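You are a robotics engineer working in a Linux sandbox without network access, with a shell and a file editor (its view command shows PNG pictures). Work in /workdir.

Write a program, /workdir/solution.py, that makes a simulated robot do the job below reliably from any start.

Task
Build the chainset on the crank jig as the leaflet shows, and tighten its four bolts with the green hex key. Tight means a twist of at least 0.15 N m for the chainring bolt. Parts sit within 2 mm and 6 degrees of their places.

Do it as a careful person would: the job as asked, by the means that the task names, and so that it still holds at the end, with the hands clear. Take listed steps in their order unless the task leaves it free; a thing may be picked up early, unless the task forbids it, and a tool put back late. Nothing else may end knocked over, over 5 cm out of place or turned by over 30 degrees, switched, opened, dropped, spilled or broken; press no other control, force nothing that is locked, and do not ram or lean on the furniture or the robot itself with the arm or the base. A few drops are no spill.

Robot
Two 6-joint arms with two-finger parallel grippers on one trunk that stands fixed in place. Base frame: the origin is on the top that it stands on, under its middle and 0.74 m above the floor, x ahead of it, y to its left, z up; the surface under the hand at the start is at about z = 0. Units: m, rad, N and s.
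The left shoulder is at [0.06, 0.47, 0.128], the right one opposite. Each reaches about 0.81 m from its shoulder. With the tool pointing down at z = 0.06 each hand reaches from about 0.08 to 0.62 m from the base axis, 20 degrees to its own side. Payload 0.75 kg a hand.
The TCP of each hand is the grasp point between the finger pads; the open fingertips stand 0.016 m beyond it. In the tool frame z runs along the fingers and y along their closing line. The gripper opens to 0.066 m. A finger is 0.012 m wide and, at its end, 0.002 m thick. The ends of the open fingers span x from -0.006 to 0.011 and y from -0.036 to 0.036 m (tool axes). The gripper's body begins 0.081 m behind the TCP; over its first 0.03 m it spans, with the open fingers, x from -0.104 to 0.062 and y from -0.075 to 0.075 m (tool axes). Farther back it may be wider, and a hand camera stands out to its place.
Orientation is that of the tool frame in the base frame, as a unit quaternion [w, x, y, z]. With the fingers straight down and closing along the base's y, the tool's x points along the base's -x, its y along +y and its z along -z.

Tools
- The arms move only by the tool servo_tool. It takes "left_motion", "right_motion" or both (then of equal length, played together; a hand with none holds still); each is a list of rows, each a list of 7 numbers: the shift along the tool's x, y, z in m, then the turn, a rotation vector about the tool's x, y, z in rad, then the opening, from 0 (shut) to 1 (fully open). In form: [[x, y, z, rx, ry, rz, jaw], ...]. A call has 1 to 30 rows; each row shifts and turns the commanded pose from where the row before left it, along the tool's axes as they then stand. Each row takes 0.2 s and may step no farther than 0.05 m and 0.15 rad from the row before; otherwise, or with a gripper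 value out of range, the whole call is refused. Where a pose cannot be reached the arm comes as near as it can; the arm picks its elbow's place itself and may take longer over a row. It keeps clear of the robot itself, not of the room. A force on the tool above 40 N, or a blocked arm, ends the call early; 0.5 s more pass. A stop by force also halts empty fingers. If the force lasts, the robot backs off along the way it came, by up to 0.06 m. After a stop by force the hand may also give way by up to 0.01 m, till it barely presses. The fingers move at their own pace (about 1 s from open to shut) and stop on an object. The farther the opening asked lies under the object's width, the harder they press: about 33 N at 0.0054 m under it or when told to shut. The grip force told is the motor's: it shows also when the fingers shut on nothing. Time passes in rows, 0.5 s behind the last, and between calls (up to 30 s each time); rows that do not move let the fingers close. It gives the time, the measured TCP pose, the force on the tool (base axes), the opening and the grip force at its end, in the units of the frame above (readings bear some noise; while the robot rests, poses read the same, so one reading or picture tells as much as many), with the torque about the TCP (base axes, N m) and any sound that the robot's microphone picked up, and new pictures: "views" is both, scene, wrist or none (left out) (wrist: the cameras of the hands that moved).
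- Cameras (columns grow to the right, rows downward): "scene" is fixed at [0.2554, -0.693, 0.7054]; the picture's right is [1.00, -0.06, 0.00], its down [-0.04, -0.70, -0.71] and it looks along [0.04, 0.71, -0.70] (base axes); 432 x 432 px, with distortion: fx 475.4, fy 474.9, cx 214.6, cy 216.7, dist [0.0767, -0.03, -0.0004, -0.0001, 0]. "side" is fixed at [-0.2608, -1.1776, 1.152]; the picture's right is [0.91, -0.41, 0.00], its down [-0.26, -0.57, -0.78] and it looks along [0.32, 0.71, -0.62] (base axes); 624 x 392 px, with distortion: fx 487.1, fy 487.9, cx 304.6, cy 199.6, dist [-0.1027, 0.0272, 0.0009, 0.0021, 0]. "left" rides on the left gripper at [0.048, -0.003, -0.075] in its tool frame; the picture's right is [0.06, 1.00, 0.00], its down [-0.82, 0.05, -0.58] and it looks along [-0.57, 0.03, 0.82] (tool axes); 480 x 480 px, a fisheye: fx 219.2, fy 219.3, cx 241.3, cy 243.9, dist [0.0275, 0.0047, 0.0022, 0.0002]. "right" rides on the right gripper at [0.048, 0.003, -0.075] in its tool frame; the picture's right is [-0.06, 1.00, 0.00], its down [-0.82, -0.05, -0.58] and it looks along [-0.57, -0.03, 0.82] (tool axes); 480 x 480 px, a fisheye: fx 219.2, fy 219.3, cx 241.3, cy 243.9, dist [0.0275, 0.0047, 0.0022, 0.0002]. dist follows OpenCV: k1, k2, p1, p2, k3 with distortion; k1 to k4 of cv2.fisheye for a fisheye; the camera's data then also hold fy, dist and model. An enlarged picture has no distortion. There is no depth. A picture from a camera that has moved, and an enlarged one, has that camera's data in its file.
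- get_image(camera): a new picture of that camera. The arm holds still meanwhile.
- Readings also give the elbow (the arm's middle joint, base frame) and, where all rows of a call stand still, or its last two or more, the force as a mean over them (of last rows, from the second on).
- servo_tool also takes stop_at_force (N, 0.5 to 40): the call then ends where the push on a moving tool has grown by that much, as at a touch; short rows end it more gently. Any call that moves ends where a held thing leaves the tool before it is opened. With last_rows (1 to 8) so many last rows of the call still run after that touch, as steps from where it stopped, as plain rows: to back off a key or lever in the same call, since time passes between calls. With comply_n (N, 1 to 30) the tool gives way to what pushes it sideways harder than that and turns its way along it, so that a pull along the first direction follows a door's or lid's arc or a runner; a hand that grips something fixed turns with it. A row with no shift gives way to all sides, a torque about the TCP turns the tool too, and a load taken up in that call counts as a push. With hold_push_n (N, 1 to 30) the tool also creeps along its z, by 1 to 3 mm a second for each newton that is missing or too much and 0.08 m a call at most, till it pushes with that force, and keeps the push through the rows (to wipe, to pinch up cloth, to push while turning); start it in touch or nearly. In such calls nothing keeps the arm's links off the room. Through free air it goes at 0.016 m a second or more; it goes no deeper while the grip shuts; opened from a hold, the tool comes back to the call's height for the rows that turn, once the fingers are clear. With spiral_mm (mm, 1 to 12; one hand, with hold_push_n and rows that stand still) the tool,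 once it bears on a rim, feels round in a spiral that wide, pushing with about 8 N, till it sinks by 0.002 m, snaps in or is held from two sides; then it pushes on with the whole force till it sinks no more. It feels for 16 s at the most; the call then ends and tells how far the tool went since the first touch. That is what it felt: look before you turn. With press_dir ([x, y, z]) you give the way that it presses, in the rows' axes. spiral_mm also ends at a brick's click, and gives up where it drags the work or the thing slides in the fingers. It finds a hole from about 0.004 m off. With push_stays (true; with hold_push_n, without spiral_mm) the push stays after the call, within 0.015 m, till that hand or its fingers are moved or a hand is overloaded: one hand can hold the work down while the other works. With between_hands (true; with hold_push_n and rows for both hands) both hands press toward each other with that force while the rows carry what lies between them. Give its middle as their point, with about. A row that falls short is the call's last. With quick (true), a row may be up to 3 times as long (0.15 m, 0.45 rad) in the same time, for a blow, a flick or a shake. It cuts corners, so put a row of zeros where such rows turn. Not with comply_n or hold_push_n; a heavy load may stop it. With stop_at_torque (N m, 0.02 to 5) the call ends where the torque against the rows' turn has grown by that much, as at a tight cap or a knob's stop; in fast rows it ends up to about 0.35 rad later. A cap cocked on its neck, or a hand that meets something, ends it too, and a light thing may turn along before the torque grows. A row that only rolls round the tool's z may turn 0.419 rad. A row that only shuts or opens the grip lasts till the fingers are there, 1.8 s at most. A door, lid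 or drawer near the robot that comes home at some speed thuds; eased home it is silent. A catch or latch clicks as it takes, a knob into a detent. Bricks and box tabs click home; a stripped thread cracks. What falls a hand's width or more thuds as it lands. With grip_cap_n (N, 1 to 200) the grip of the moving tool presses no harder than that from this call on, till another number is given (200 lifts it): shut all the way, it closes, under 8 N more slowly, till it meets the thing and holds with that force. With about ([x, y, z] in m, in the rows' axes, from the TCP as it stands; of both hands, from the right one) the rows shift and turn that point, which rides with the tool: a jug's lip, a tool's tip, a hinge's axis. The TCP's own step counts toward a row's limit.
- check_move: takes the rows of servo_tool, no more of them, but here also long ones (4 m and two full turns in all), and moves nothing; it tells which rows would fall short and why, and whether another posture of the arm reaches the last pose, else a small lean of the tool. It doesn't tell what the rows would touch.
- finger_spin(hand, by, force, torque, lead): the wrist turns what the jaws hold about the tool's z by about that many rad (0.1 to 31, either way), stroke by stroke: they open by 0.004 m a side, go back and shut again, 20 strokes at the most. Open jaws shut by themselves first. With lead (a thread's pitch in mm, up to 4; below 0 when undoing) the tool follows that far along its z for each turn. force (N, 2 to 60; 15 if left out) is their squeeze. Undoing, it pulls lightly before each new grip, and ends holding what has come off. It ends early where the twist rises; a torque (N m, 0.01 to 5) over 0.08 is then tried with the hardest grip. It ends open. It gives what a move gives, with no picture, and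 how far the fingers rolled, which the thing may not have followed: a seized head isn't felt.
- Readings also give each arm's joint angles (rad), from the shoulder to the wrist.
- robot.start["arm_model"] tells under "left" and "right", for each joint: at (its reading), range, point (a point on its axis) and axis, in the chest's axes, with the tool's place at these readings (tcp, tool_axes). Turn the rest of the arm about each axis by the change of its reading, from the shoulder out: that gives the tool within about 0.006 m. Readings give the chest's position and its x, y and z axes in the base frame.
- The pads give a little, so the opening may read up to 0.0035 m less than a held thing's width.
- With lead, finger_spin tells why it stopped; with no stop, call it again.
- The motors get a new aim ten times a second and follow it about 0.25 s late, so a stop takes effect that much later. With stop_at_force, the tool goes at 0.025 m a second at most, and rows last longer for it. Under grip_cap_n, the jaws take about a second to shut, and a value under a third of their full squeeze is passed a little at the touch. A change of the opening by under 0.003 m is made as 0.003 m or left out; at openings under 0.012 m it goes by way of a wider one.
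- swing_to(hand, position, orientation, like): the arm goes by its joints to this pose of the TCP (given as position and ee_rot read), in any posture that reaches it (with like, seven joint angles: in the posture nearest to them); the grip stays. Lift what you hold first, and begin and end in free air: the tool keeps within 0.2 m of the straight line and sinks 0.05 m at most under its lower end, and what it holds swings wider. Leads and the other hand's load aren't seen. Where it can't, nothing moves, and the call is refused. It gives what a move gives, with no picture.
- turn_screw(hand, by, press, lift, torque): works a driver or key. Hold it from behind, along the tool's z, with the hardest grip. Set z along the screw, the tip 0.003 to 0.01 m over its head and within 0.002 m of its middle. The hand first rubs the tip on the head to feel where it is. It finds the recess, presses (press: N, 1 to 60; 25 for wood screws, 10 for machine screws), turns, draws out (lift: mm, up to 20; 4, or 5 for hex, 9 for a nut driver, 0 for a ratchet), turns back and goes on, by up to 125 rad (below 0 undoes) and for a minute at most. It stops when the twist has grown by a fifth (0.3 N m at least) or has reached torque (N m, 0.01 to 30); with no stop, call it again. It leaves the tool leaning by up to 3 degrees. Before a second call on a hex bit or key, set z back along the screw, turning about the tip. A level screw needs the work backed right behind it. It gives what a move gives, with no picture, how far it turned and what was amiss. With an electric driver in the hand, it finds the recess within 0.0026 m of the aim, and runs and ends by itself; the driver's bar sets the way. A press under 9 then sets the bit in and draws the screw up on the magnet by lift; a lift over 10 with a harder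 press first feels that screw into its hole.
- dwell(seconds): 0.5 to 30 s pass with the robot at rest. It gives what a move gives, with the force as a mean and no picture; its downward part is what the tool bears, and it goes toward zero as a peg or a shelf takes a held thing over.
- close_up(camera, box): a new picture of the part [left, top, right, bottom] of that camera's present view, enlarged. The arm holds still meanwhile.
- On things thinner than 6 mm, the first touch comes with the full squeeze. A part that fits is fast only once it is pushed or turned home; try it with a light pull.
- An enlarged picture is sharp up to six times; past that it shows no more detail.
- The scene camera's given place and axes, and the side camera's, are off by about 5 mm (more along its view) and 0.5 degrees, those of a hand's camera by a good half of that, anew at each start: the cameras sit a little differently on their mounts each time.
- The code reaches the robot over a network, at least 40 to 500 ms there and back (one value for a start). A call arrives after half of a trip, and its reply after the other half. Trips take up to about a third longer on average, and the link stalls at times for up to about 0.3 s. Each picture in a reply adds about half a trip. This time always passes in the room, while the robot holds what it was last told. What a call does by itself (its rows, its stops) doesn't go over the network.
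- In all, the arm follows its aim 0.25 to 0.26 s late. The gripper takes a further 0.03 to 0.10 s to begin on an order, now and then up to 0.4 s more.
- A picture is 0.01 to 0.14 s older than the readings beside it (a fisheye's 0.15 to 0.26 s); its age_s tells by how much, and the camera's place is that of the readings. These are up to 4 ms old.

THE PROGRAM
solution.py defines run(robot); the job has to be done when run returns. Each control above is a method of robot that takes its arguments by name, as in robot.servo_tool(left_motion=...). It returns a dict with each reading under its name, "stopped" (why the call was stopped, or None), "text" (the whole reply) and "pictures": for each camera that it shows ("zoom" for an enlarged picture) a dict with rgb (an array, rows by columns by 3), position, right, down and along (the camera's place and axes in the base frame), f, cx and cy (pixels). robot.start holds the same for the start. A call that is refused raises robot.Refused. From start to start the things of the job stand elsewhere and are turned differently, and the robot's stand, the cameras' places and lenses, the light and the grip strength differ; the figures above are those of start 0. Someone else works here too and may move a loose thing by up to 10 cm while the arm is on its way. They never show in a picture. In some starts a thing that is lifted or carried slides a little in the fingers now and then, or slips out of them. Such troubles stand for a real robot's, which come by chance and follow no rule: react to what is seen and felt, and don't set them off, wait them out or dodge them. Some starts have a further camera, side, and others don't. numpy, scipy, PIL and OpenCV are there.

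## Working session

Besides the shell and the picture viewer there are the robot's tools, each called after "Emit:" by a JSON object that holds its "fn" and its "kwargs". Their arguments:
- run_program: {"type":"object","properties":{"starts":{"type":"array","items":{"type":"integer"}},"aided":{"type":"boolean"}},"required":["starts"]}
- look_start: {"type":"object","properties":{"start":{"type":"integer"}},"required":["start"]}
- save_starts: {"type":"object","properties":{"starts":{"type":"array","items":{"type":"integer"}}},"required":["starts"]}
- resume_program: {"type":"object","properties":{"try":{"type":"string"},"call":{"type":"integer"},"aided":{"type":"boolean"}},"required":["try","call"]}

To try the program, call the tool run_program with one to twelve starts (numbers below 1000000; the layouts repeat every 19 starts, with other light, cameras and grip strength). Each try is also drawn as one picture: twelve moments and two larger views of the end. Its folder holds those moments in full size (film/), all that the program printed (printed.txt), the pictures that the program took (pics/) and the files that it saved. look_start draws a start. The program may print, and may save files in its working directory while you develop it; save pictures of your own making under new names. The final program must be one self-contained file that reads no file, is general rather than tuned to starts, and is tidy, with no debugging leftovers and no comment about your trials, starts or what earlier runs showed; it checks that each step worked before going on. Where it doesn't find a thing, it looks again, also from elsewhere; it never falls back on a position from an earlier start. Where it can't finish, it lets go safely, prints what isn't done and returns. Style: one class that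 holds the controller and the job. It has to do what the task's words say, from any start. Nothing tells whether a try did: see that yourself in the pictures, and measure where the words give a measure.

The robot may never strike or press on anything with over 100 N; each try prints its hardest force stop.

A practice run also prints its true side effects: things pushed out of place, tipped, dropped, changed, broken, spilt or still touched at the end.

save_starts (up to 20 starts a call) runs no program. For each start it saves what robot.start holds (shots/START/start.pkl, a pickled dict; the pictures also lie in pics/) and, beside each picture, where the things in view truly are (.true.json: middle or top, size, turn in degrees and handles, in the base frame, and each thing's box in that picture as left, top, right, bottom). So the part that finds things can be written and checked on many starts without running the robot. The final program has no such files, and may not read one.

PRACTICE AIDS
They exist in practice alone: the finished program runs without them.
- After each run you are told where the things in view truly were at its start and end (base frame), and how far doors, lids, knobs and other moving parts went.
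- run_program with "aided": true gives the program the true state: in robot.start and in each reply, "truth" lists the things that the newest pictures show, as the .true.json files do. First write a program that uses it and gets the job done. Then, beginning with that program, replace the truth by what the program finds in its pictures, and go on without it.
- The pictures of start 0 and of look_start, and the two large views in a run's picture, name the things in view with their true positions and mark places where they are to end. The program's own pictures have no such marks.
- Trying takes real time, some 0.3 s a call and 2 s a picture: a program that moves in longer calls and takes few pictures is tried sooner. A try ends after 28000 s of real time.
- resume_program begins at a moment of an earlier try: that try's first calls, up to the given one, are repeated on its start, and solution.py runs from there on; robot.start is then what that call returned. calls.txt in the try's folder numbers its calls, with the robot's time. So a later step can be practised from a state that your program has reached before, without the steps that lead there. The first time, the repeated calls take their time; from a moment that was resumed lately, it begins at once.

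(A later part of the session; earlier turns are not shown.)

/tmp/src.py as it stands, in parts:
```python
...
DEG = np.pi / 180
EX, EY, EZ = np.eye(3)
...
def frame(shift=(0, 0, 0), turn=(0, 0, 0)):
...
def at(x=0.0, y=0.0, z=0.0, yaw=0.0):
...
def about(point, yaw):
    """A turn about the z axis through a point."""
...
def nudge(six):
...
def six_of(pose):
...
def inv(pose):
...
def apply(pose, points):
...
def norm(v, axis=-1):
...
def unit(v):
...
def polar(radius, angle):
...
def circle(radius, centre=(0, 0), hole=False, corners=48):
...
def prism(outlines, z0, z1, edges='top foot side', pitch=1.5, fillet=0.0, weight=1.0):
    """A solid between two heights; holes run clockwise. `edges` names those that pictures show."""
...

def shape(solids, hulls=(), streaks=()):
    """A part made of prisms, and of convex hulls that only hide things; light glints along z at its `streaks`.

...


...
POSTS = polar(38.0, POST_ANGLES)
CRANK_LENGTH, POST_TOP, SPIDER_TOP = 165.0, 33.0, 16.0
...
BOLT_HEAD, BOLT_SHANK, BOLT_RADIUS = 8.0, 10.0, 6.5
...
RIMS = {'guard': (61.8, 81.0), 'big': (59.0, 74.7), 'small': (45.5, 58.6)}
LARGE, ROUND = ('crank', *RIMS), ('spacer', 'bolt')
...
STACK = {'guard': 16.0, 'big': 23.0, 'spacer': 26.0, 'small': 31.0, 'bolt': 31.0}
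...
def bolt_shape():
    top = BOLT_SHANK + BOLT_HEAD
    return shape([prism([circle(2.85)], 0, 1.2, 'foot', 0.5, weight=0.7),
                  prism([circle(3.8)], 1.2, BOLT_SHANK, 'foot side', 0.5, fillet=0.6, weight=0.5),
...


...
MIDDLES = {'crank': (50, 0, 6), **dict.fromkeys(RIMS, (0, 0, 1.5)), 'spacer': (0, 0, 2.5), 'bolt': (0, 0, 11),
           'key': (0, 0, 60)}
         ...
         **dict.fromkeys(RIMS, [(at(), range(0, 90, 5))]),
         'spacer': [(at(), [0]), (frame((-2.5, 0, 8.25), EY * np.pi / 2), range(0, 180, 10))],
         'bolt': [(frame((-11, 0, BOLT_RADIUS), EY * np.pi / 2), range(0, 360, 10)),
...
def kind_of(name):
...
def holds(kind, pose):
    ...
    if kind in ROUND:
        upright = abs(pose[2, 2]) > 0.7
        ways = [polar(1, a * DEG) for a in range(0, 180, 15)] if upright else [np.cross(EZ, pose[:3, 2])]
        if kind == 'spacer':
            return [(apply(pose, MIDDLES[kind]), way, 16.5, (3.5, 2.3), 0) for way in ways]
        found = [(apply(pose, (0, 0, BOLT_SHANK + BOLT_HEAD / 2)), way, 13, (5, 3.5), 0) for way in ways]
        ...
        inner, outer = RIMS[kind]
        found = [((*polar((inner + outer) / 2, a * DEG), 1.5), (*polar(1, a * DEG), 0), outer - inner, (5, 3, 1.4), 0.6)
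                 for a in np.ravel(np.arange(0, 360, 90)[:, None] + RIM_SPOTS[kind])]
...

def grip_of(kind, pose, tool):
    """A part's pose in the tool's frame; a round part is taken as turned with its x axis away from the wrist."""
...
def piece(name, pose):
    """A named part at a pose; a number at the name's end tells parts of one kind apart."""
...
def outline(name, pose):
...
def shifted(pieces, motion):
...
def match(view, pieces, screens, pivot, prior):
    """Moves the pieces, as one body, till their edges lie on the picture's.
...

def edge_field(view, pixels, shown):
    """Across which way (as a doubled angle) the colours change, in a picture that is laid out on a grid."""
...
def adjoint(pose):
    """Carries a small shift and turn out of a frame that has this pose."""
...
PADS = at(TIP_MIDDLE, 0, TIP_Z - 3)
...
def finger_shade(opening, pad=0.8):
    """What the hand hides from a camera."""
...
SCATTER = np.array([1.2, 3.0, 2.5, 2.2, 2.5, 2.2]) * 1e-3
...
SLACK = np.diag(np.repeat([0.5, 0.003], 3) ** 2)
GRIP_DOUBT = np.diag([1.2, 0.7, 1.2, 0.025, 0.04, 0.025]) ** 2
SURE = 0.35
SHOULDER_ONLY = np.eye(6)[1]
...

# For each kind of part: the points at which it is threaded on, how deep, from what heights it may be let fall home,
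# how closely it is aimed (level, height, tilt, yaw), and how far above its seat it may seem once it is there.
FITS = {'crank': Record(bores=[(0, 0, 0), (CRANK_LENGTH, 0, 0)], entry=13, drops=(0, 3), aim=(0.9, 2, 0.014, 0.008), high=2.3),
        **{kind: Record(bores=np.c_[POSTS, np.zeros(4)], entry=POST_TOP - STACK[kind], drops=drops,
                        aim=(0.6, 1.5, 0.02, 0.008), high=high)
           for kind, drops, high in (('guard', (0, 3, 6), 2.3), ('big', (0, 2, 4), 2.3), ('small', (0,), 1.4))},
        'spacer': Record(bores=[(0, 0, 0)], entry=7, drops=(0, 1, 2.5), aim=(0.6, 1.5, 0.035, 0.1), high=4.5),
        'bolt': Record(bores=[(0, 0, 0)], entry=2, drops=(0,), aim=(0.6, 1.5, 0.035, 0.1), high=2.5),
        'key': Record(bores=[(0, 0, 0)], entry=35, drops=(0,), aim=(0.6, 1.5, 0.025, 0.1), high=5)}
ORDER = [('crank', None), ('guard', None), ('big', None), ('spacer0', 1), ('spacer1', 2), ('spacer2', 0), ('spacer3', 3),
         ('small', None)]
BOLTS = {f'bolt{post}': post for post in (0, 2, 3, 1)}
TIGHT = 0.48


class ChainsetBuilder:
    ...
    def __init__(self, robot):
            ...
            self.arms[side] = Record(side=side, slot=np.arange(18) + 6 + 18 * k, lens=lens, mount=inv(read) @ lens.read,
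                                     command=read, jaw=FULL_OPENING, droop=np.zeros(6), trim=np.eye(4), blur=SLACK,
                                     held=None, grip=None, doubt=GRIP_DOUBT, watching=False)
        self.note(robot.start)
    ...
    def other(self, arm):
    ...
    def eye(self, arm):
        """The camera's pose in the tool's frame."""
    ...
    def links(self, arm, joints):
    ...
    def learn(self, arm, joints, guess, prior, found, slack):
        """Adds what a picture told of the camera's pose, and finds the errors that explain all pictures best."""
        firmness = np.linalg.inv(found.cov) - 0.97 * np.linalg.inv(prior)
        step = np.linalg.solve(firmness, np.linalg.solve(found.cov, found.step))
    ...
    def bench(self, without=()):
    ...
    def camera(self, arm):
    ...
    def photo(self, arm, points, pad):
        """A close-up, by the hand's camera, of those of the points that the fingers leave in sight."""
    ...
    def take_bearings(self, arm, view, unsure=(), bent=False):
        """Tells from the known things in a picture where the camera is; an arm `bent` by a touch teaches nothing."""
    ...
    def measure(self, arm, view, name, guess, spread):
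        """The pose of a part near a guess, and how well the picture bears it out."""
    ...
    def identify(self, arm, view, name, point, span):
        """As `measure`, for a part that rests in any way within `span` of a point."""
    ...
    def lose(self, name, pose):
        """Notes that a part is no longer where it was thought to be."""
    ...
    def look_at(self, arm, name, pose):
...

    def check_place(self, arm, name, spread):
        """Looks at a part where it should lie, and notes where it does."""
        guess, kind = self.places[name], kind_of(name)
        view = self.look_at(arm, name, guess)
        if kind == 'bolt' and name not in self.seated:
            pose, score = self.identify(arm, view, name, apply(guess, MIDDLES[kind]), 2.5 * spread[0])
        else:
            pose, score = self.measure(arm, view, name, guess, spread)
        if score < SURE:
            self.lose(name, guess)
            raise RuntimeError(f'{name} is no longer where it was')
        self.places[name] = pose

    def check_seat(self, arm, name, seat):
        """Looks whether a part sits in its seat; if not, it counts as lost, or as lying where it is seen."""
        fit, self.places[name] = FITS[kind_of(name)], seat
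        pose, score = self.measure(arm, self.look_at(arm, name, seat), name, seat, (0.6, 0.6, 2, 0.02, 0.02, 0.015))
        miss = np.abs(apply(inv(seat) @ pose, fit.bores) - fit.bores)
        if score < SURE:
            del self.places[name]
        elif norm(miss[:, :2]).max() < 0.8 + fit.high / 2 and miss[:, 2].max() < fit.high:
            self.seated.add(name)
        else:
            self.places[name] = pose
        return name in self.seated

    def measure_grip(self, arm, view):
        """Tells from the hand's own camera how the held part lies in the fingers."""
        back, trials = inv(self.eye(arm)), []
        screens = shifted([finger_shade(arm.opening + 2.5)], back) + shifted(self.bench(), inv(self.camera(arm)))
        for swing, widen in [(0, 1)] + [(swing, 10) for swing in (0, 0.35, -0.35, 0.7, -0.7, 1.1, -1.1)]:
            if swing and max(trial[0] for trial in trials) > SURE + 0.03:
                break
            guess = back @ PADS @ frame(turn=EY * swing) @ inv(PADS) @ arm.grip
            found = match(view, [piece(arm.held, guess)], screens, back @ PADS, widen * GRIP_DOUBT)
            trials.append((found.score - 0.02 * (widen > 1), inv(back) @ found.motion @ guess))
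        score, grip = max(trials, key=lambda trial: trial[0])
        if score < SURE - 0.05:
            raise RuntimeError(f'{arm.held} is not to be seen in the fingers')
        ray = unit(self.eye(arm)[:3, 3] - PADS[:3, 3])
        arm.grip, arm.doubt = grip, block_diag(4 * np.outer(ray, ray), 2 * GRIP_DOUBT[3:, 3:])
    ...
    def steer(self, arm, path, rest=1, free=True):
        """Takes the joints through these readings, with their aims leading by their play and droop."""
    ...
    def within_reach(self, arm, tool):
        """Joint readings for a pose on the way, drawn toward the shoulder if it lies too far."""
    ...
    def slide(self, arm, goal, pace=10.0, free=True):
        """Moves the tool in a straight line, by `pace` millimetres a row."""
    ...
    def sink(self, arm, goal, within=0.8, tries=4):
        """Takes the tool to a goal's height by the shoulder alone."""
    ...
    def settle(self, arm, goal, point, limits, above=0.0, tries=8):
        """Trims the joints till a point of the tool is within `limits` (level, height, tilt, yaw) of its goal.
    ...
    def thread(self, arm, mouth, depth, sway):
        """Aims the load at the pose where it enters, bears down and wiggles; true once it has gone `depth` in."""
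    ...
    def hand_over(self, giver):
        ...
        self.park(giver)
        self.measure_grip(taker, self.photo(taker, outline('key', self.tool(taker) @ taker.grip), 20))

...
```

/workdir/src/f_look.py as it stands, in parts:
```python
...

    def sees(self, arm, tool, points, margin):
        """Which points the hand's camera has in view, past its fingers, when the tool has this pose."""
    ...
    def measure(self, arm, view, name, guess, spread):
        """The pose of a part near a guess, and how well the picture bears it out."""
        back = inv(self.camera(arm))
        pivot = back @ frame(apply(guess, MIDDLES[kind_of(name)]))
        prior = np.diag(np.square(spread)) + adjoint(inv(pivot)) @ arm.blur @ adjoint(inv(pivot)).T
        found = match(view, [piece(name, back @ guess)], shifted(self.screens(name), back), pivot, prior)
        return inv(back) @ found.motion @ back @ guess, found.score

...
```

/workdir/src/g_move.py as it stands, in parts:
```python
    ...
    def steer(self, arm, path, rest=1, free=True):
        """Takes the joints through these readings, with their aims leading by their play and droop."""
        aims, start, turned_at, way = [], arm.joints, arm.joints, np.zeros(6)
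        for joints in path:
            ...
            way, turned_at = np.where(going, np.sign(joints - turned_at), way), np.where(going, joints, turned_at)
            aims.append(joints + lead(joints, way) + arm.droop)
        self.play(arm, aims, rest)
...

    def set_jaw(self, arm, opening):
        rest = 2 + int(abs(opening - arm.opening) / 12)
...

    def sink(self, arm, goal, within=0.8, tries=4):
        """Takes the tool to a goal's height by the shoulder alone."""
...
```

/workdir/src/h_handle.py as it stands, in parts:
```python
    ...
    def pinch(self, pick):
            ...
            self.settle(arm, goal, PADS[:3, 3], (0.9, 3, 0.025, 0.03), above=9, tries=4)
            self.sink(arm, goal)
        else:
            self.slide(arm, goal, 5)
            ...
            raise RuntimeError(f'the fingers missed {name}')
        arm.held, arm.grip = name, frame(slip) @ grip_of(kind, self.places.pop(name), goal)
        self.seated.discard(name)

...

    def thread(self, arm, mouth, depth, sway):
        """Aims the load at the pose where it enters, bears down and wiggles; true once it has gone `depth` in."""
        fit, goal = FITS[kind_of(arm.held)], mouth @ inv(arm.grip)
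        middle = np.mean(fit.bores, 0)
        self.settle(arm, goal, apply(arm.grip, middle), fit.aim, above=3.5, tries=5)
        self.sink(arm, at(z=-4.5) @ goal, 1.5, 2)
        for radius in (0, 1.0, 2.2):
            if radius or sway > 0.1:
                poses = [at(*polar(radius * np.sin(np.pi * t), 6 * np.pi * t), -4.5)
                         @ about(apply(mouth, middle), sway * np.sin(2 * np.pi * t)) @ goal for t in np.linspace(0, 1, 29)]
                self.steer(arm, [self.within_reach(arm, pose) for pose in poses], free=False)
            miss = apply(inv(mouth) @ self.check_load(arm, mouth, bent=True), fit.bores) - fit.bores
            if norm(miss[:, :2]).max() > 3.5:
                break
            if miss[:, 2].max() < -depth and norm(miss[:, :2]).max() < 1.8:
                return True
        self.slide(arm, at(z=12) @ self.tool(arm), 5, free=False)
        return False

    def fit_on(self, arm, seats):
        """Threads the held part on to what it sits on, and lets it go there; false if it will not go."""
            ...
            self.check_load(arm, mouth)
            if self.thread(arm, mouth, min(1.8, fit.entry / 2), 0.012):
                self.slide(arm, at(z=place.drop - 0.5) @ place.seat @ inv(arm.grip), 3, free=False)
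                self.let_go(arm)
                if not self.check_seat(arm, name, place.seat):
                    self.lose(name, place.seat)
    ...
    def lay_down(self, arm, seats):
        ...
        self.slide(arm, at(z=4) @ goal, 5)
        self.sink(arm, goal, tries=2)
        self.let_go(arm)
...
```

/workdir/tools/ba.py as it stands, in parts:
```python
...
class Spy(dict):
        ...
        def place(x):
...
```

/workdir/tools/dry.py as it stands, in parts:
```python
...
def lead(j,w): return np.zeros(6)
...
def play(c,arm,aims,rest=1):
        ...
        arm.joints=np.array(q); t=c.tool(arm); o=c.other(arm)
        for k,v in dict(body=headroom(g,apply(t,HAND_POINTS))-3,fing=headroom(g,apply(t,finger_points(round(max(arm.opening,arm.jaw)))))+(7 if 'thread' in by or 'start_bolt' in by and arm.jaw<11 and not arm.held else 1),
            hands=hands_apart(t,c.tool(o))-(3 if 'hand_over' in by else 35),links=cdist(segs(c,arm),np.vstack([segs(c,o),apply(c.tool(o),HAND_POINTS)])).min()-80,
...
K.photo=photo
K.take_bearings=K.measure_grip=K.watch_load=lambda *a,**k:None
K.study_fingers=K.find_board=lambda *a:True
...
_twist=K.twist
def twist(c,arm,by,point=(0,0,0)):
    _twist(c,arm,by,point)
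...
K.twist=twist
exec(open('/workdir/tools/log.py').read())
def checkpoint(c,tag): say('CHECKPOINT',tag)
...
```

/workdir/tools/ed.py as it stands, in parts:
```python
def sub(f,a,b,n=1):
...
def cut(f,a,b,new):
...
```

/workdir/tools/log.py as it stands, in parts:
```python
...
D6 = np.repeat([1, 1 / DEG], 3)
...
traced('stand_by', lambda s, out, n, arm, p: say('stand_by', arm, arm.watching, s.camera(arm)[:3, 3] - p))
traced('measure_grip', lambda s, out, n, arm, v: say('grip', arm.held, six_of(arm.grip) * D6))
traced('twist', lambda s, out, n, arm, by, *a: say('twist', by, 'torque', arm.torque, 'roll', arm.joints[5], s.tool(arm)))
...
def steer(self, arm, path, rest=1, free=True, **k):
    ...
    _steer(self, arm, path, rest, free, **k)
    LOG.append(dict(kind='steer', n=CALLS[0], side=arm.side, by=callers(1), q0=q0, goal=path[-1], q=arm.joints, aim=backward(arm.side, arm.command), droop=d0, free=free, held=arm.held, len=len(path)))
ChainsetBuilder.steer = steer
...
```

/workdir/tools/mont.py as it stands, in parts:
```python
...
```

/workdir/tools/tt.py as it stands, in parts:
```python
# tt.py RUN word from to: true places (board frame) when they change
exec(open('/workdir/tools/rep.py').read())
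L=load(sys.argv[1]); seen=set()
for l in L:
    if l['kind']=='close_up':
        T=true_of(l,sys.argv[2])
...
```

```bash
cd /workdir && cp -r src /tmp/src_022 && cat > /tmp/e1.py <<'EOF'
exec(open('/workdir/tools/ed.py').read())
cut(B,"    return shape([prism([circle(2.85)]","                 streaks=",'''    return shape([prism([circle(2.75)], 0, 1.3, 'foot', 0.5, weight=0.7),
                  prism([circle(3.9)], 1.3, BOLT_SHANK, 'foot side', 0.5, fillet=0.6, weight=0.3),
                  prism([circle(BOLT_RADIUS)], BOLT_SHANK, top - 4, 'foot side', 0.5),
                  prism([circle(BOLT_RADIUS), circle(4.5, hole=True)], top - 4, top, 'top side', 0.5, fillet=0.65),
                  prism([circle(5.2), circle(3.65, hole=True)], top - 4, top, 'top', 0.5)],
''')
sub(B,"""         'spacer': [(at(), [0]), (frame((-2.5, 0, 8.25), EY * np.pi / 2), range(0, 180, 10))],""",
"""         'spacer': [(frame((0, 0, 8.25 * np.sin(tilt * DEG)), EY * tilt * DEG), range(0, 360, 15 if tilt else 360))
                    for tilt in (0, 30, 60, 90)],""")
sub(B,"upright = abs(pose[2, 2]) > 0.7","upright = abs(pose[2, 2]) > 0.93")
sub(B,"(5, 3, 1.4)","(4, 2)",0)
sub(B,"16.5, (3.5, 2.3), 0)","16.5, (3.3, 2.3), 0)")
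# fits
cut(E,"# For each kind of part: the points","ORDER =",'''# For each kind of part: the points at which it is threaded on, how deep, from what heights it may be let fall home,
# how closely it is aimed (level, height, tilt, yaw), how far from its seat (level, height) it may seem once it is
# there, by what share a picture may err about its distance, and how much of its outline a picture has to show.
FITS = {'crank': Record(bores=[(0, 0, 0), (CRANK_LENGTH, 0, 0)], entry=13, drops=(0, 3), aim=(0.9, 2, 0.014, 0.008),
                        off=(2, 2.3), fuzz=0.006, sure=SURE),
        **{kind: Record(bores=np.c_[POSTS, np.zeros(4)], entry=POST_TOP - STACK[kind], drops=drops,
                        aim=(0.6, 1.5, 0.02, 0.008), off=(1.7, high), fuzz=0.003, sure=SURE)
           for kind, drops, high in (('guard', (0, 3, 6), 2.3), ('big', (0, 2, 4), 2.3), ('small', (0, 0.7), 1.4))},
        'spacer': Record(bores=[(0, 0, 0)], entry=7, drops=(0, 1, 2.5), aim=(0.6, 1.5, 0.035, 0.1),
                         off=(3, 4.5), fuzz=0.012, sure=SURE),
        'bolt': Record(bores=[(0, 0, 0)], entry=2, drops=(0,), aim=(0.6, 1.5, 0.035, 0.1),
                       off=(2.5, 9), fuzz=0.07, sure=0.26),
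        'key': Record(bores=[(0, 0, 0)], entry=35, drops=(0,), aim=(0.6, 1.5, 0.025, 0.1),
                      off=(4, 6), fuzz=0.012, sure=SURE)}
''')
sub(E,"SURE = 0.35","SLIP = np.diag([4, 1, 4, 0.04, 0.25, 0.04]) ** 2\nSURE = 0.35")
sub(E,"droop=np.zeros(6), trim=np.eye(4), blur=SLACK,\n                                     held=None,","droop=np.zeros(6), lag=np.zeros(6),\n                                     trim=np.eye(4), blur=SLACK, held=None,")
cut(F,"    def check_place(",None,'''    def check_place(self, arm, name, spread):
        """Looks at a part where it should lie, and notes where it does."""
        guess, kind = self.places[name], kind_of(name)
        view = self.look_at(arm, name, guess)
        if kind == 'bolt' and name not in self.seated:
            pose, score = self.identify(arm, view, name, apply(guess, MIDDLES[kind]), 2.5 * spread[0])
        else:
            pose, score = self.measure(arm, view, name, guess, spread)
        if score < FITS[kind].sure:
            self.lose(name, guess)
            raise RuntimeError(f'{name} is no longer where it was')
        self.places[name] = pose

    def check_seat(self, arm, name, seat):
        """Looks whether a part sits in its seat; if not, it counts as lost, or as lying where it is seen."""
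        fit, self.places[name] = FITS[kind_of(name)], seat
        pose, score = self.measure(arm, self.look_at(arm, name, seat), name, seat, (0.6, 0.6, 2, 0.02, 0.02, 0.015))
        miss = np.abs(apply(inv(seat) @ pose, fit.bores) - fit.bores)
        if score < fit.sure:
            del self.places[name]
        elif norm(miss[:, :2]).max() < fit.off[0] and miss[:, 2].max() < fit.off[1]:
            self.seated.add(name)
        else:
            self.places[name] = pose
        return name in self.seated

    def measure_grip(self, arm, viewer, view):
        """Corrects how the held part is thought to lie in the fingers by a picture of either hand's camera."""
        fit, back, tool = FITS[kind_of(arm.held)], inv(self.camera(viewer)), self.tool(arm)
        pivot, trials = back @ tool @ PADS, []
        screens = shifted(self.screens(arm.held) + shifted([finger_shade(arm.opening + 2.5)], tool), back)
        screens = [p for p in screens[:-1] if p.name != 'hand'] + screens[-1:]
        ray = inv(pivot)[:3, 3]
        fuzz = block_diag(np.outer(ray, ray), 6 * (np.eye(3) - np.outer(unit(ray), unit(ray)))) * fit.fuzz ** 2
        doubt = arm.doubt + (0.03 if viewer is arm else 0.3) * GRIP_DOUBT * np.repeat([1, 0.1], 3)
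        for swing, widen in [(0, 0)] + [(swing, 0.6) for swing in (0, 0.35, -0.35, 0.7, -0.7, 1.1, -1.1)]:
            if swing and (viewer is not arm or max(trial[0] for trial in trials) > fit.sure + 0.03):
                break
            prior = doubt + 0.5 * GRIP_DOUBT + widen * SLIP + 0.05 * fuzz
            guess = pivot @ frame(turn=EY * swing) @ inv(PADS) @ arm.grip
            found = match(view, [piece(arm.held, guess)], screens, pivot, prior)
            trials.append((found.score - 0.04 * widen - 0.03 * abs(swing), swing, *evidence(found, prior)))
        score, swing, step, noise = max(trials, key=lambda trial: trial[0])
        if score > fit.sure - 0.04:
            step, noise = six_of(nudge(step) @ frame(turn=EY * swing)), noise + fuzz
            slip = max(0, step @ np.linalg.solve(doubt + noise, step) / 14 - 1)
            doubt = doubt + min(slip, 4) * SLIP
            gain = doubt @ np.linalg.inv(doubt + noise)
            arm.grip, arm.doubt = PADS @ nudge(gain @ step) @ inv(PADS) @ arm.grip, doubt - gain @ doubt
        elif viewer is arm and kind_of(arm.held) not in ROUND:
            raise RuntimeError(f'{arm.held} is not to be seen in the fingers')

    def check_load(self, arm, below, bent=False):
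        """Looks at the held part and the pose below that it is to have; gives the pose that it has."""
        if arm.opening < 4:
            raise RuntimeError(f'{arm.held} has left the fingers')
        trim, watcher = arm.trim, self.other(arm)
        if arm.held == 'key' and arm.grip[2, 2] < -0.7:
            view = self.photo(arm, below[:3, 3], 60)
        else:
            view = self.photo(arm, np.vstack([outline(arm.held, p) for p in (self.tool(arm) @ arm.grip, below)]), 16)
            self.measure_grip(arm, arm, view)
        self.take_bearings(arm, view, bent=bent)
        if watcher.watching:
            view = self.photo(watcher, apply(self.tool(arm) @ arm.grip, [(0, 0, -12), (0, 0, 14)]), 24)
            self.take_bearings(watcher, view)
            self.measure_grip(arm, watcher, view)
        pose = self.tool(arm) @ arm.grip
        if bent:
            arm.trim = trim
        return pose

''')
sub(C,'''def edge_field(view''','''def evidence(found, prior):
    """What a match tells apart from its prior: a step, and a cautious covariance."""
    firmness = np.linalg.inv(found.cov) - 0.97 * np.linalg.inv(prior)
    return np.linalg.solve(firmness, np.linalg.solve(found.cov, found.step)), 4 * np.linalg.inv(firmness)


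def edge_field(view''')
cut(E,"        firmness = np.linalg.inv(found.cov)","        alike =",'''        step, noise = evidence(found, prior)
        scale = np.linalg.inv(np.linalg.cholesky(noise + slack))
''')
sub(I,"self.measure_grip(taker, self.photo(","self.measure_grip(taker, taker, self.photo(")
EOF
python3 /tmp/e1.py && cat tools/sim.py
```

```text
# offline controller for planning checks
import sys,pickle,time,glob
sys.path.insert(0,'/workdir/tools')
from truth import truth
open('/tmp/src.py','w').write(_s:=''.join(open(f).read() for f in sorted(glob.glob('/workdir/src/[a-y]_*.py')))); exec(compile(_s,'/tmp/src.py','exec'))
np.set_printoptions(precision=2,suppress=True,linewidth=200)
def offline(s):
    c=ChainsetBuilder(Record(start=pickle.load(open(f'/workdir/shots/{s}/start.pkl','rb'))))
    b=[t for t in truth(s) if t['name']=='chainset board'][0]; c.base=inv(at(b['centre'][0]*1e3,b['centre'][1]*1e3,0,b['yaw']*DEG))
    c.tb=np.array([apply(c.base,np.array(t['centre'])*1e3) for t in truth(s) if 'bolt' in t['name']])
    return c
def stacked(c):
    c.places['crank']=JIG_HUB
    for n in RIMS: c.places[n]=JIG_HUB@at(z=STACK[n])
    for k in range(4): c.places[f'spacer{k}']=JIG_HUB@at(*POSTS[k],STACK['spacer'])
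```

```bash
cd /workdir && cat > /tmp/e2.py <<'EOF'
exec(open('/workdir/tools/ed.py').read())
cut(F,"    def measure_grip(","    def check_load(",'''    def measure_grip(self, arm, viewer, view):
        """Corrects how the held part is thought to lie in the fingers by a picture of either hand's camera."""
        fit, back, pads = FITS[kind_of(arm.held)], inv(self.camera(viewer)), self.tool(arm) @ PADS
        screens = shifted(self.bench() + shifted([finger_shade(arm.opening + 2.5)], self.tool(arm)), back)
        ray, doubt, trials = inv(back @ pads)[:3, 3], arm.doubt + CREEP, []
        fuzz = block_diag(np.outer(ray, ray), 6 * (np.eye(3) - np.outer(unit(ray), unit(ray)))) * fit.fuzz ** 2
        own_blur, other_blur = (self.blur_at(either, pads) * (viewer is not arm) for either in (arm, viewer))
        for swing, widen in [(0, 0)] + [(swing, 0.6) for swing in (0, 0.35, -0.35, 0.7, -0.7, 1.1, -1.1)]:
            if swing and (viewer is not arm or max(trial[0] for trial in trials) > fit.sure + 0.03):
                break
            prior = doubt + own_blur + other_blur + 0.5 * GRIP_DOUBT + widen * SLIP + 0.05 * fuzz
            guess = back @ pads @ frame(turn=EY * swing) @ inv(PADS) @ arm.grip
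            found = match(view, [piece(arm.held, guess)], screens, back @ pads, prior)
            trials.append((found.score - 0.05 * widen - 0.03 * abs(swing), swing, *evidence(found, prior)))
        score, swing, step, noise = max(trials, key=lambda trial: trial[0])
        if score > fit.sure - 0.04:
            step, noise = six_of(nudge(step) @ frame(turn=EY * swing)), noise + fuzz + own_blur + other_blur
            doubt = doubt + SLIP * np.clip(step @ np.linalg.solve(doubt + noise, step) / 14 - 1, 0, 4)
            pull = np.linalg.solve(doubt + noise, step)
            arm.grip = PADS @ nudge(doubt @ pull) @ inv(PADS) @ arm.grip
            arm.trim = arm.trim @ PADS @ nudge(own_blur @ pull) @ inv(PADS)
            arm.doubt = doubt - doubt @ np.linalg.solve(doubt + noise, doubt)
        elif viewer is arm and kind_of(arm.held) not in ROUND:
            raise RuntimeError(f'{arm.held} is not to be seen in the fingers')

''')
cut(F,"        back = inv(self.camera(arm))\n        pivot = back @ frame(apply(guess","        return inv(back) @ found.motion",'''        back, pivot = inv(self.camera(arm)), frame(apply(guess, MIDDLES[kind_of(name)]))
        prior = np.diag(np.square(spread)) + self.blur_at(arm, pivot)
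        found = match(view, [piece(name, back @ guess)], shifted(self.screens(name), back), back @ pivot, prior)
''')
sub(F,"    def sees(",'''    def blur_at(self, arm, pose):
        """The doubt about the camera's pose, as a covariance in another frame."""
        carry = adjoint(inv(pose) @ self.camera(arm))
        return carry @ arm.blur @ carry.T

    def sees(''')
sub(H,"        arm.held, arm.grip = name, frame(slip) @ grip_of(kind, self.places.pop(name), goal)\n","        arm.held, arm.grip, arm.doubt = name, frame(slip) @ grip_of(kind, self.places.pop(name), goal), GRIP_DOUBT\n")
sub(E,"SLIP = ","CREEP = np.diag([0.3, 0.2, 0.3, 0.004, 0.01, 0.004]) ** 2\nSLIP = ")
EOF
python3 /tmp/e2.py && cat > /tmp/g.py <<'EOF'
exec(open('/workdir/tools/rep.py').read())
K=ChainsetBuilder; K.learn=lambda *a:None
word=sys.argv[1]; cz={'bolt':9,'spacer':2.5}[word]
for run in sys.argv[2:]:
    L=[l for l in load('022_start'+run) if l['kind']=='close_up']; cur=None; print('run',run)
    for l in L:
        T=true_of(l,word)
        if 'check_load' not in l['by']: cur=None; continue
        c,viewer=state(l); arm=viewer if viewer.held else c.other(viewer)
        if kind_of(arm.held)!=word: continue
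        if cur is None: cur=Record(grip=arm.grip,doubt=GRIP_DOUBT); print(' pinch',arm.held,six_of(arm.grip)*np.repeat([1,1/DEG],3))
        old=c.tool(arm)@arm.grip
        arm.grip,arm.doubt=cur.grip,cur.doubt; v=pic_view(l); bent='thread' in l['by']
        if viewer is arm: c.measure_grip(arm,arm,v); c.take_bearings(arm,v,bent=bent)
        else: arm.trim,arm.blur=cur.trim,cur.blur; arm.trim=inv(c.links(arm,arm.joints)[-1])@cur.tool; c.take_bearings(viewer,v); c.measure_grip(arm,viewer,v)
        cur=Record(grip=arm.grip,doubt=arm.doubt,trim=arm.trim,blur=arm.blur,tool=c.tool(arm)); P=c.tool(arm)@arm.grip; p=apply(P,(0,0,cz))
        t=min(T,key=lambda t:norm(t[0]-p)) if T else None
        if t and norm(t[0]-p)<15 and (viewer is not arm or not c.other(arm).watching): print('   ',l['n'],'own' if viewer is arm else 'WAT','B' if bent else ' ',(p-t[0]).round(1),'tilt %.0f/%s'%(np.arccos(P[2,2])/DEG,t[2]),'z %.1f'%t[0][2])
EOF
export OMP_NUM_THREADS=1; (python3 /tmp/g.py bolt 3 1 > /tmp/g1.txt 2>&1 &  python3 /tmp/g.py bolt 4 > /tmp/g2.txt 2>&1; wait); cat /tmp/g1.txt /tmp/g2.txt
```

```text
run 3
 pinch bolt0 [ 18.39   0.    12.01  -0.   -89.62  -0.  ]
    281 own   [1.  1.1 1.5] tilt 91/89 z 44.0
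    283 own   [ 2.5  1.  -0.6] tilt 2/2 z 90.0
    288 WAT   [ 1.8  0.6 -1.1] tilt 2/0 z 82.0
    297 WAT B [ 1.  -0.7 -0.1] tilt 3/1 z 80.0
    301 WAT   [0.2 0.3 0.2] tilt 4/3 z 95.0
    304 WAT   [ 0.7 -0.   0. ] tilt 2/1 z 85.0
    313 WAT B [ 0.3 -0.2  0.5] tilt 2/0 z 78.0
    316 WAT B [-0.8 -0.1  0.6] tilt 3/0 z 78.0
    319 WAT B [-0.8 -0.1  0.6] tilt 2/0 z 78.0
    323 WAT   [-1.2 -0.6  0.1] tilt 5/4 z 94.0
    326 WAT   [-1.6 -0.8  0.2] tilt 2/2 z 85.0
    333 WAT B [-0.8 -1.3  0.6] tilt 2/1 z 78.0
    336 WAT B [-0.9 -1.4  0.8] tilt 2/0 z 78.0
    339 WAT B [-0.7 -0.4  0.7] tilt 2/0 z 78.0
    343 WAT   [-1.  -1.   0.4] tilt 4/4 z 93.0
    346 WAT   [-1.3 -0.8  0.7] tilt 2/2 z 83.0
    352 WAT B [0.1 0.2 0.2] tilt 2/1 z 78.0
 pinch bolt2 [-13.31   0.    10.46 128.01  -0.   126.54]
    430 own   [-0.7  1.  -0.2] tilt 88/89 z 44.0
    432 own   [-1.3  0.1 -0.7] tilt 88/89 z 31.0
    437 own   [-0.9  0.3 -0.6] tilt 89/90 z 33.0
    442 own   [-0.9 -0.2 -0.7] tilt 89/90 z 32.0
    447 own   [-0.9 -0.1  0.2] tilt 89/90 z 32.0
run 1
 pinch bolt0 [  17.17   -0.     14.87    0.   -104.59   -0.  ]
    303 own   [0.8 1.1 1.4] tilt 90/90 z 43.0
    306 own   [ 1.1 -0.1 -0.6] tilt 1/2 z 90.0
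    311 WAT   [-0.4 -0.4  0. ] tilt 3/4 z 84.0
    317 WAT B [-0.9 -0.9  0.5] tilt 1/0 z 78.0
 pinch bolt2 [  15.8     0.     19.59    0.   -118.87   -0.  ]
    401 own   [0.2 1.8 0.1] tilt 91/89 z 43.0
    404 own   [ 0.8 -0.9 -0.9] tilt 8/8 z 92.0
    408 WAT   [ 0.8 -1.8 -0.1] tilt 3/3 z 86.0
    415 WAT B [ 0.9 -2.1 -0.3] tilt 3/0 z 78.0
 pinch bolt2 [  2.4   -0.51  -2.53  -1.98  -0.99 -18.22]
    436 own   [3.7 0.6 2.8] tilt 179/1 z 103.0
run 4
 pinch bolt0 [ 12.81   0.     5.08  -0.   -52.8   -0.  ]
    250 own   [ 1.6 -3.5 -0.9] tilt 91/90 z 31.0
    252 own   [ 0.5 -1.7 -0.4] tilt 91/91 z 31.0
 pinch bolt0 [  17.01    0.     16.09    0.   -107.47    0.  ]
    267 own   [ 1.5 -2.2 -1. ] tilt 87/90 z 42.0
    269 own   [ 0.8 -0.3 -0.5] tilt 3/5 z 93.0
    274 WAT   [-0.4 -0.6  0. ] tilt 2/4 z 84.0
    281 WAT B [-0.8 -0.6  0.5] tilt 2/0 z 78.0
 pinch bolt2 [  17.15    0.     16.06   -0.   -104.89    0.  ]
    360 own   [-0.5 -2.1 -0.6] tilt 90/90 z 43.0
    363 own   [-1.3  1.3  0.1] tilt 2/2 z 90.0
    365 own   [-0.7  0.7 -0.1] tilt 8/9 z 89.0
    367 own   [-1.1  0.  -0.1] tilt 14/14 z 91.0
    371 WAT   [-1.3  1.3 -0.1] tilt 14/14 z 84.0
    378 WAT B [-0.7  1.   0.5] tilt 2/0 z 78.0
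 pinch bolt3 [ 17.44   0.    11.88   0.   -89.19   0.  ]
    455 own   [-1.1 -0.8 -0.4] tilt 91/90 z 43.0
    458 own   [-0.   0.3 -0.1] tilt 3/3 z 92.0
    462 WAT   [-0.6  0.6 -0.3] tilt 2/1 z 84.0
    469 WAT B [-0.6 -0.1  0.1] tilt 2/0 z 78.0
 pinch bolt1 [  15.71    0.     20.57    0.   -119.58   -0.  ]
    548 own   [ 1.1 -2.3  0.4] tilt 90/90 z 31.0
    551 own   [0.2 0.4 0.2] tilt 1/2 z 92.0
    555 WAT   [0.1 0.6 0. ] tilt 3/4 z 84.0
    563 WAT B [0.1 0.5 0.4] tilt 2/0 z 78.0
```

```bash
cd /workdir && cat > /tmp/e3.py <<'EOF'
exec(open('/workdir/tools/ed.py').read())
cut(G,"            aims.append(joints + lead(","    def set_jaw",'''            aims.append(joints + lead(joints, way) + arm.droop + arm.lag * way)
        self.play(arm, aims, rest)
        if free:
            short = np.clip(path[-1] - arm.joints, -0.02, 0.02)
            arm.droop = np.clip(arm.droop + 0.35 * np.abs(way) * short, -0.04, 0.04)
            arm.lag = np.clip(arm.lag + 0.1 * way * short, -2 * SCATTER, 2 * SCATTER)

''')
sub(G,"aims, start, turned_at, way = [], arm.joints, arm.joints, np.zeros(6)","aims, turned_at, way = [], arm.joints, np.zeros(6)")
cut(G,"    def sink(","    def twist",'''    def sink(self, arm, goal, within, tries, free=False):
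        """Takes the tool to a goal's height by the shoulder alone."""
        for _ in range(tries):
            short = (self.tool(arm) - goal)[2, 3]
            if abs(short) > within:
                rate = (self.tool(arm, arm.joints + 1e-3 * SHOULDER_ONLY) - self.tool(arm))[2, 3] / 1e-3
                turns = np.linspace(0, short / rate, int(abs(short) / 3) + 3)[1:]
                self.steer(arm, [arm.joints - SHOULDER_ONLY * turn for turn in turns], free=free)

''')
sub(H,"            self.sink(arm, goal)\n","            self.sink(arm, at(z=-0.7) @ goal, 1.3, 6, free=True)\n")
sub(H,"self.sink(arm, goal, tries=2)","self.sink(arm, goal, 1, 2)")
cut(H,"    def thread(","    def fit_on",'''    def thread(self, arm, mouth, depth, sway):
        """Aims the load at the pose where it enters, bears down and wiggles; true once it has gone `depth` in."""
        fit, press = FITS[kind_of(arm.held)], 3 if arm.held in RIMS else 4.5
        middle = np.mean(fit.bores, 0)
        self.settle(arm, mouth @ inv(arm.grip), apply(arm.grip, middle), fit.aim, above=3.5, tries=5)
        self.sink(arm, at(z=-press) @ mouth @ inv(arm.grip), 1.5, 2)
        for radius in (0, 1.0, 2.2):
            if radius or sway > 0.1:
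                poses = [at(*polar(radius * np.sin(np.pi * t), 6 * np.pi * t), -press)
                         @ about(apply(mouth, middle), sway * np.sin(2 * np.pi * t)) for t in np.linspace(0, 1, 29)]
                self.steer(arm, [self.within_reach(arm, pose @ mouth @ inv(arm.grip)) for pose in poses], free=False)
            miss = apply(inv(mouth) @ self.check_load(arm, mouth, bent=True), fit.bores) - fit.bores
            if norm(miss[:, :2]).max() > 3.5:
                break
            if np.sort(miss[:, 2])[:2].max() < -depth and norm(miss[:, :2]).max() < min(fit.off[0], 2.5):
                return True
        self.slide(arm, at(z=12) @ self.tool(arm), 5, free=False)
        return False

''')
sub(H,"min(1.8, fit.entry / 2), 0.012)","min(1.6, 0.45 * fit.entry), 0.012)")
sub(H,"if not self.check_seat(arm, name, place.seat):","if not self.check_seat(self.other(arm) if self.other(arm).watching else arm, name, place.seat):")
EOF
python3 /tmp/e3.py && sed -i "s/+(7 if 'thread'/+(7.5 if 'thread'/; s/K.measure_grip=K.watch_load=/K.measure_grip=/" tools/dry.py && export OMP_NUM_THREADS=1 && (python3 tools/dry.py 5 16 10 > /tmp/d1.txt & python3 tools/dry.py 17 8 > /tmp/d2.txt; wait); cat /tmp/d1.txt /tmp/d2.txt
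```

```text
== 5 calls 30 clock 96 cpu 5 laydowns 1
    warns 0
== 16 calls 32 clock 116 cpu 5 laydowns 1
    warns 0
== 10 calls 30 clock 100 cpu 5 laydowns 1
    warns 0
== 17 calls 30 clock 96 cpu 5 laydowns 1
    [21 76s] WARN left {'fing': -7.22} steer<steer<sink<pinch<pinch<take<advance
    [28 91s] WARN left {'fing': -32.22} steer<steer<slide<let_go<lay_down<stand_clear<persist
    warns 2
== 8 calls 30 clock 97 cpu 4 laydowns 1
    warns 0Traceback (most recent call last):
  File "/tmp/src.py", line 1500, in take
    self.check_load(arm, self.tool(arm) @ arm.grip)
    ~~~~~~~~~~~~~~~^^^^^^^^^^^^^^^^^^^^^^^^^^^^^^^^
  File "<string>", line 71, in wrapped
  File "/tmp/src.py", line 1222, in check_load
    self.measure_grip(arm, arm, view)
    ~~~~~~~~~~~~~~~~~^^^^^^^^^^^^^^^^
  File "<string>", line 78, in wrapped
TypeError: <lambda>() takes 5 positional arguments but 6 were given
Traceback (most recent call last):
  File "/tmp/src.py", line 1500, in take
    self.check_load(arm, self.tool(arm) @ arm.grip)
    ~~~~~~~~~~~~~~~^^^^^^^^^^^^^^^^^^^^^^^^^^^^^^^^
  File "<string>", line 71, in wrapped
  File "/tmp/src.py", line 1222, in check_load
    self.measure_grip(arm, arm, view)
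    ~~~~~~~~~~~~~~~~~^^^^^^^^^^^^^^^^
  File "<string>", line 78, in wrapped
TypeError: <lambda>() takes 5 positional arguments but 6 were given
Traceback (most recent call last):
  File "/tmp/src.py", line 1500, in take
    self.check_load(arm, self.tool(arm) @ arm.grip)
    ~~~~~~~~~~~~~~~^^^^^^^^^^^^^^^^^^^^^^^^^^^^^^^^
  File "<string>", line 71, in wrapped
  File "/tmp/src.py", line 1222, in check_load
    self.measure_grip(arm, arm, view)
    ~~~~~~~~~~~~~~~~~^^^^^^^^^^^^^^^^
  File "<string>", line 78, in wrapped
TypeError: <lambda>() takes 5 positional arguments but 6 were given
Traceback (most recent call last):
  File "/tmp/src.py", line 1500, in take
    self.check_load(arm, self.tool(arm) @ arm.grip)
    ~~~~~~~~~~~~~~~^^^^^^^^^^^^^^^^^^^^^^^^^^^^^^^^
  File "<string>", line 71, in wrapped
  File "/tmp/src.py", line 1222, in check_load
    self.measure_grip(arm, arm, view)
    ~~~~~~~~~~~~~~~~~^^^^^^^^^^^^^^^^
  File "<string>", line 78, in wrapped
TypeError: <lambda>() takes 5 positional arguments but 6 were given
Traceback (most recent call last):
  File "/tmp/src.py", line 1500, in take
    self.check_load(arm, self.tool(arm) @ arm.grip)
    ~~~~~~~~~~~~~~~^^^^^^^^^^^^^^^^^^^^^^^^^^^^^^^^
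  File "<string>", line 71, in wrapped
  File "/tmp/src.py", line 1222, in check_load
    self.measure_grip(arm, arm, view)
    ~~~~~~~~~~~~~~~~~^^^^^^^^^^^^^^^^
  File "<string>", line 78, in wrapped
TypeError: <lambda>() takes 5 positional arguments but 6 were given
```

```bash
cd /workdir && python3 - <<'EOF'
exec(open('/workdir/tools/ed.py').read())
sub('tools/log.py',"lambda s, out, n, arm, v: say('grip', arm.held, six_of(arm.grip) * D6))","lambda s, out, n, arm, w, v: say('grip', w.side, arm.held, six_of(arm.grip) * D6))")
sub('tools/log.py',"droop=d0,","droop=d0, lag=arm.lag,")
EOF
export OMP_NUM_THREADS=1 && (python3 tools/dry.py 5 16 10 > /tmp/d1.txt 2>&1 & python3 tools/dry.py 17 8 > /tmp/d2.txt 2>&1; wait); cat /tmp/d1.txt /tmp/d2.txt | cut -c1-200
```

```text
Gave up, as no hand can take the part where it lies. Not done: starting bolt2, starting bolt3, starting bolt1, tightening bolt0, tightening bolt2, tightening bolt3, tightening bolt1, putting the key b
== 5 calls 223 clock 544 cpu 28 laydowns 2
    [213 523s] MISHAP no hand can take the part where it lies in take
    [216 528s] MISHAP no hand can take the part where it lies in take
    [219 533s] MISHAP no hand can take the part where it lies in take
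    warns 0
Gave up, as no hand can take the part where it lies. Not done: starting bolt2, starting bolt3, starting bolt1, tightening bolt0, tightening bolt2, tightening bolt3, tightening bolt1, putting the key b
== 16 calls 211 clock 538 cpu 33 laydowns 1
    [201 517s] MISHAP no hand can take the part where it lies in take
    [204 522s] MISHAP no hand can take the part where it lies in take
    [207 526s] MISHAP no hand can take the part where it lies in take
    warns 0
Gave up, as no hand can take the part where it lies. Not done: putting the key back, checking the chainset
== 10 calls 494 clock 1286 cpu 49 laydowns 3
    [484 1267s] MISHAP no hand can take the part where it lies in take
    [487 1272s] MISHAP no hand can take the part where it lies in take
    [490 1277s] MISHAP no hand can take the part where it lies in take
    [196 503s] WARN right {'mast': -41.16, 'linkg': -416.73} steer<steer<travel<approach<fit_on<advance<start_bolt
    [197 504s] WARN right {'mast': -41.13, 'linkg': -423.17} steer<steer<slide<fit_on<advance<start_bolt<persist
    [199 510s] WARN right {'mast': -41.12, 'linkg': -424.11} steer<steer<settle<thread<fit_on<advance<start_bolt
    [200 512s] WARN right {'mast': -41.09, 'linkg': -430.88} steer<steer<sink<thread<fit_on<advance<start_bolt
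    [201 513s] WARN right {'mast': -41.08, 'linkg': -428.65} steer<steer<slide<fit_on<advance<start_bolt<persist
    [203 516s] WARN right {'mast': -41.16, 'linkg': -424.26} steer<steer<slide<let_go<fit_on<advance<start_bolt
    warns 10
Gave up, as no hand can take the part where it lies. Not done: starting bolt2, starting bolt3, starting bolt1, tightening bolt0, tightening bolt2, tightening bolt3, tightening bolt1, putting the key b
== 17 calls 194 clock 481 cpu 23 laydowns 0
    [184 460s] MISHAP no hand can take the part where it lies in take
    [187 465s] MISHAP no hand can take the part where it lies in take
    [190 469s] MISHAP no hand can take the part where it lies in take
    [21 76s] WARN left {'fing': -7.22} steer<steer<sink<pinch<pinch<take<advance
    warns 1
Gave up, as the left arm cannot reach a pose on its way. Not done: starting bolt2, starting bolt3, starting bolt1, tightening bolt0, tightening bolt2, tightening bolt3, tightening bolt1, putting the k
== 8 calls 208 clock 520 cpu 23 laydowns 1
    [192 488s] MISHAP the left arm cannot reach a pose on its way in travel
    [195 493s] MISHAP the left arm cannot reach a pose on its way in travel
    [198 497s] MISHAP the left arm cannot reach a pose on its way in travel
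    warns 0
```

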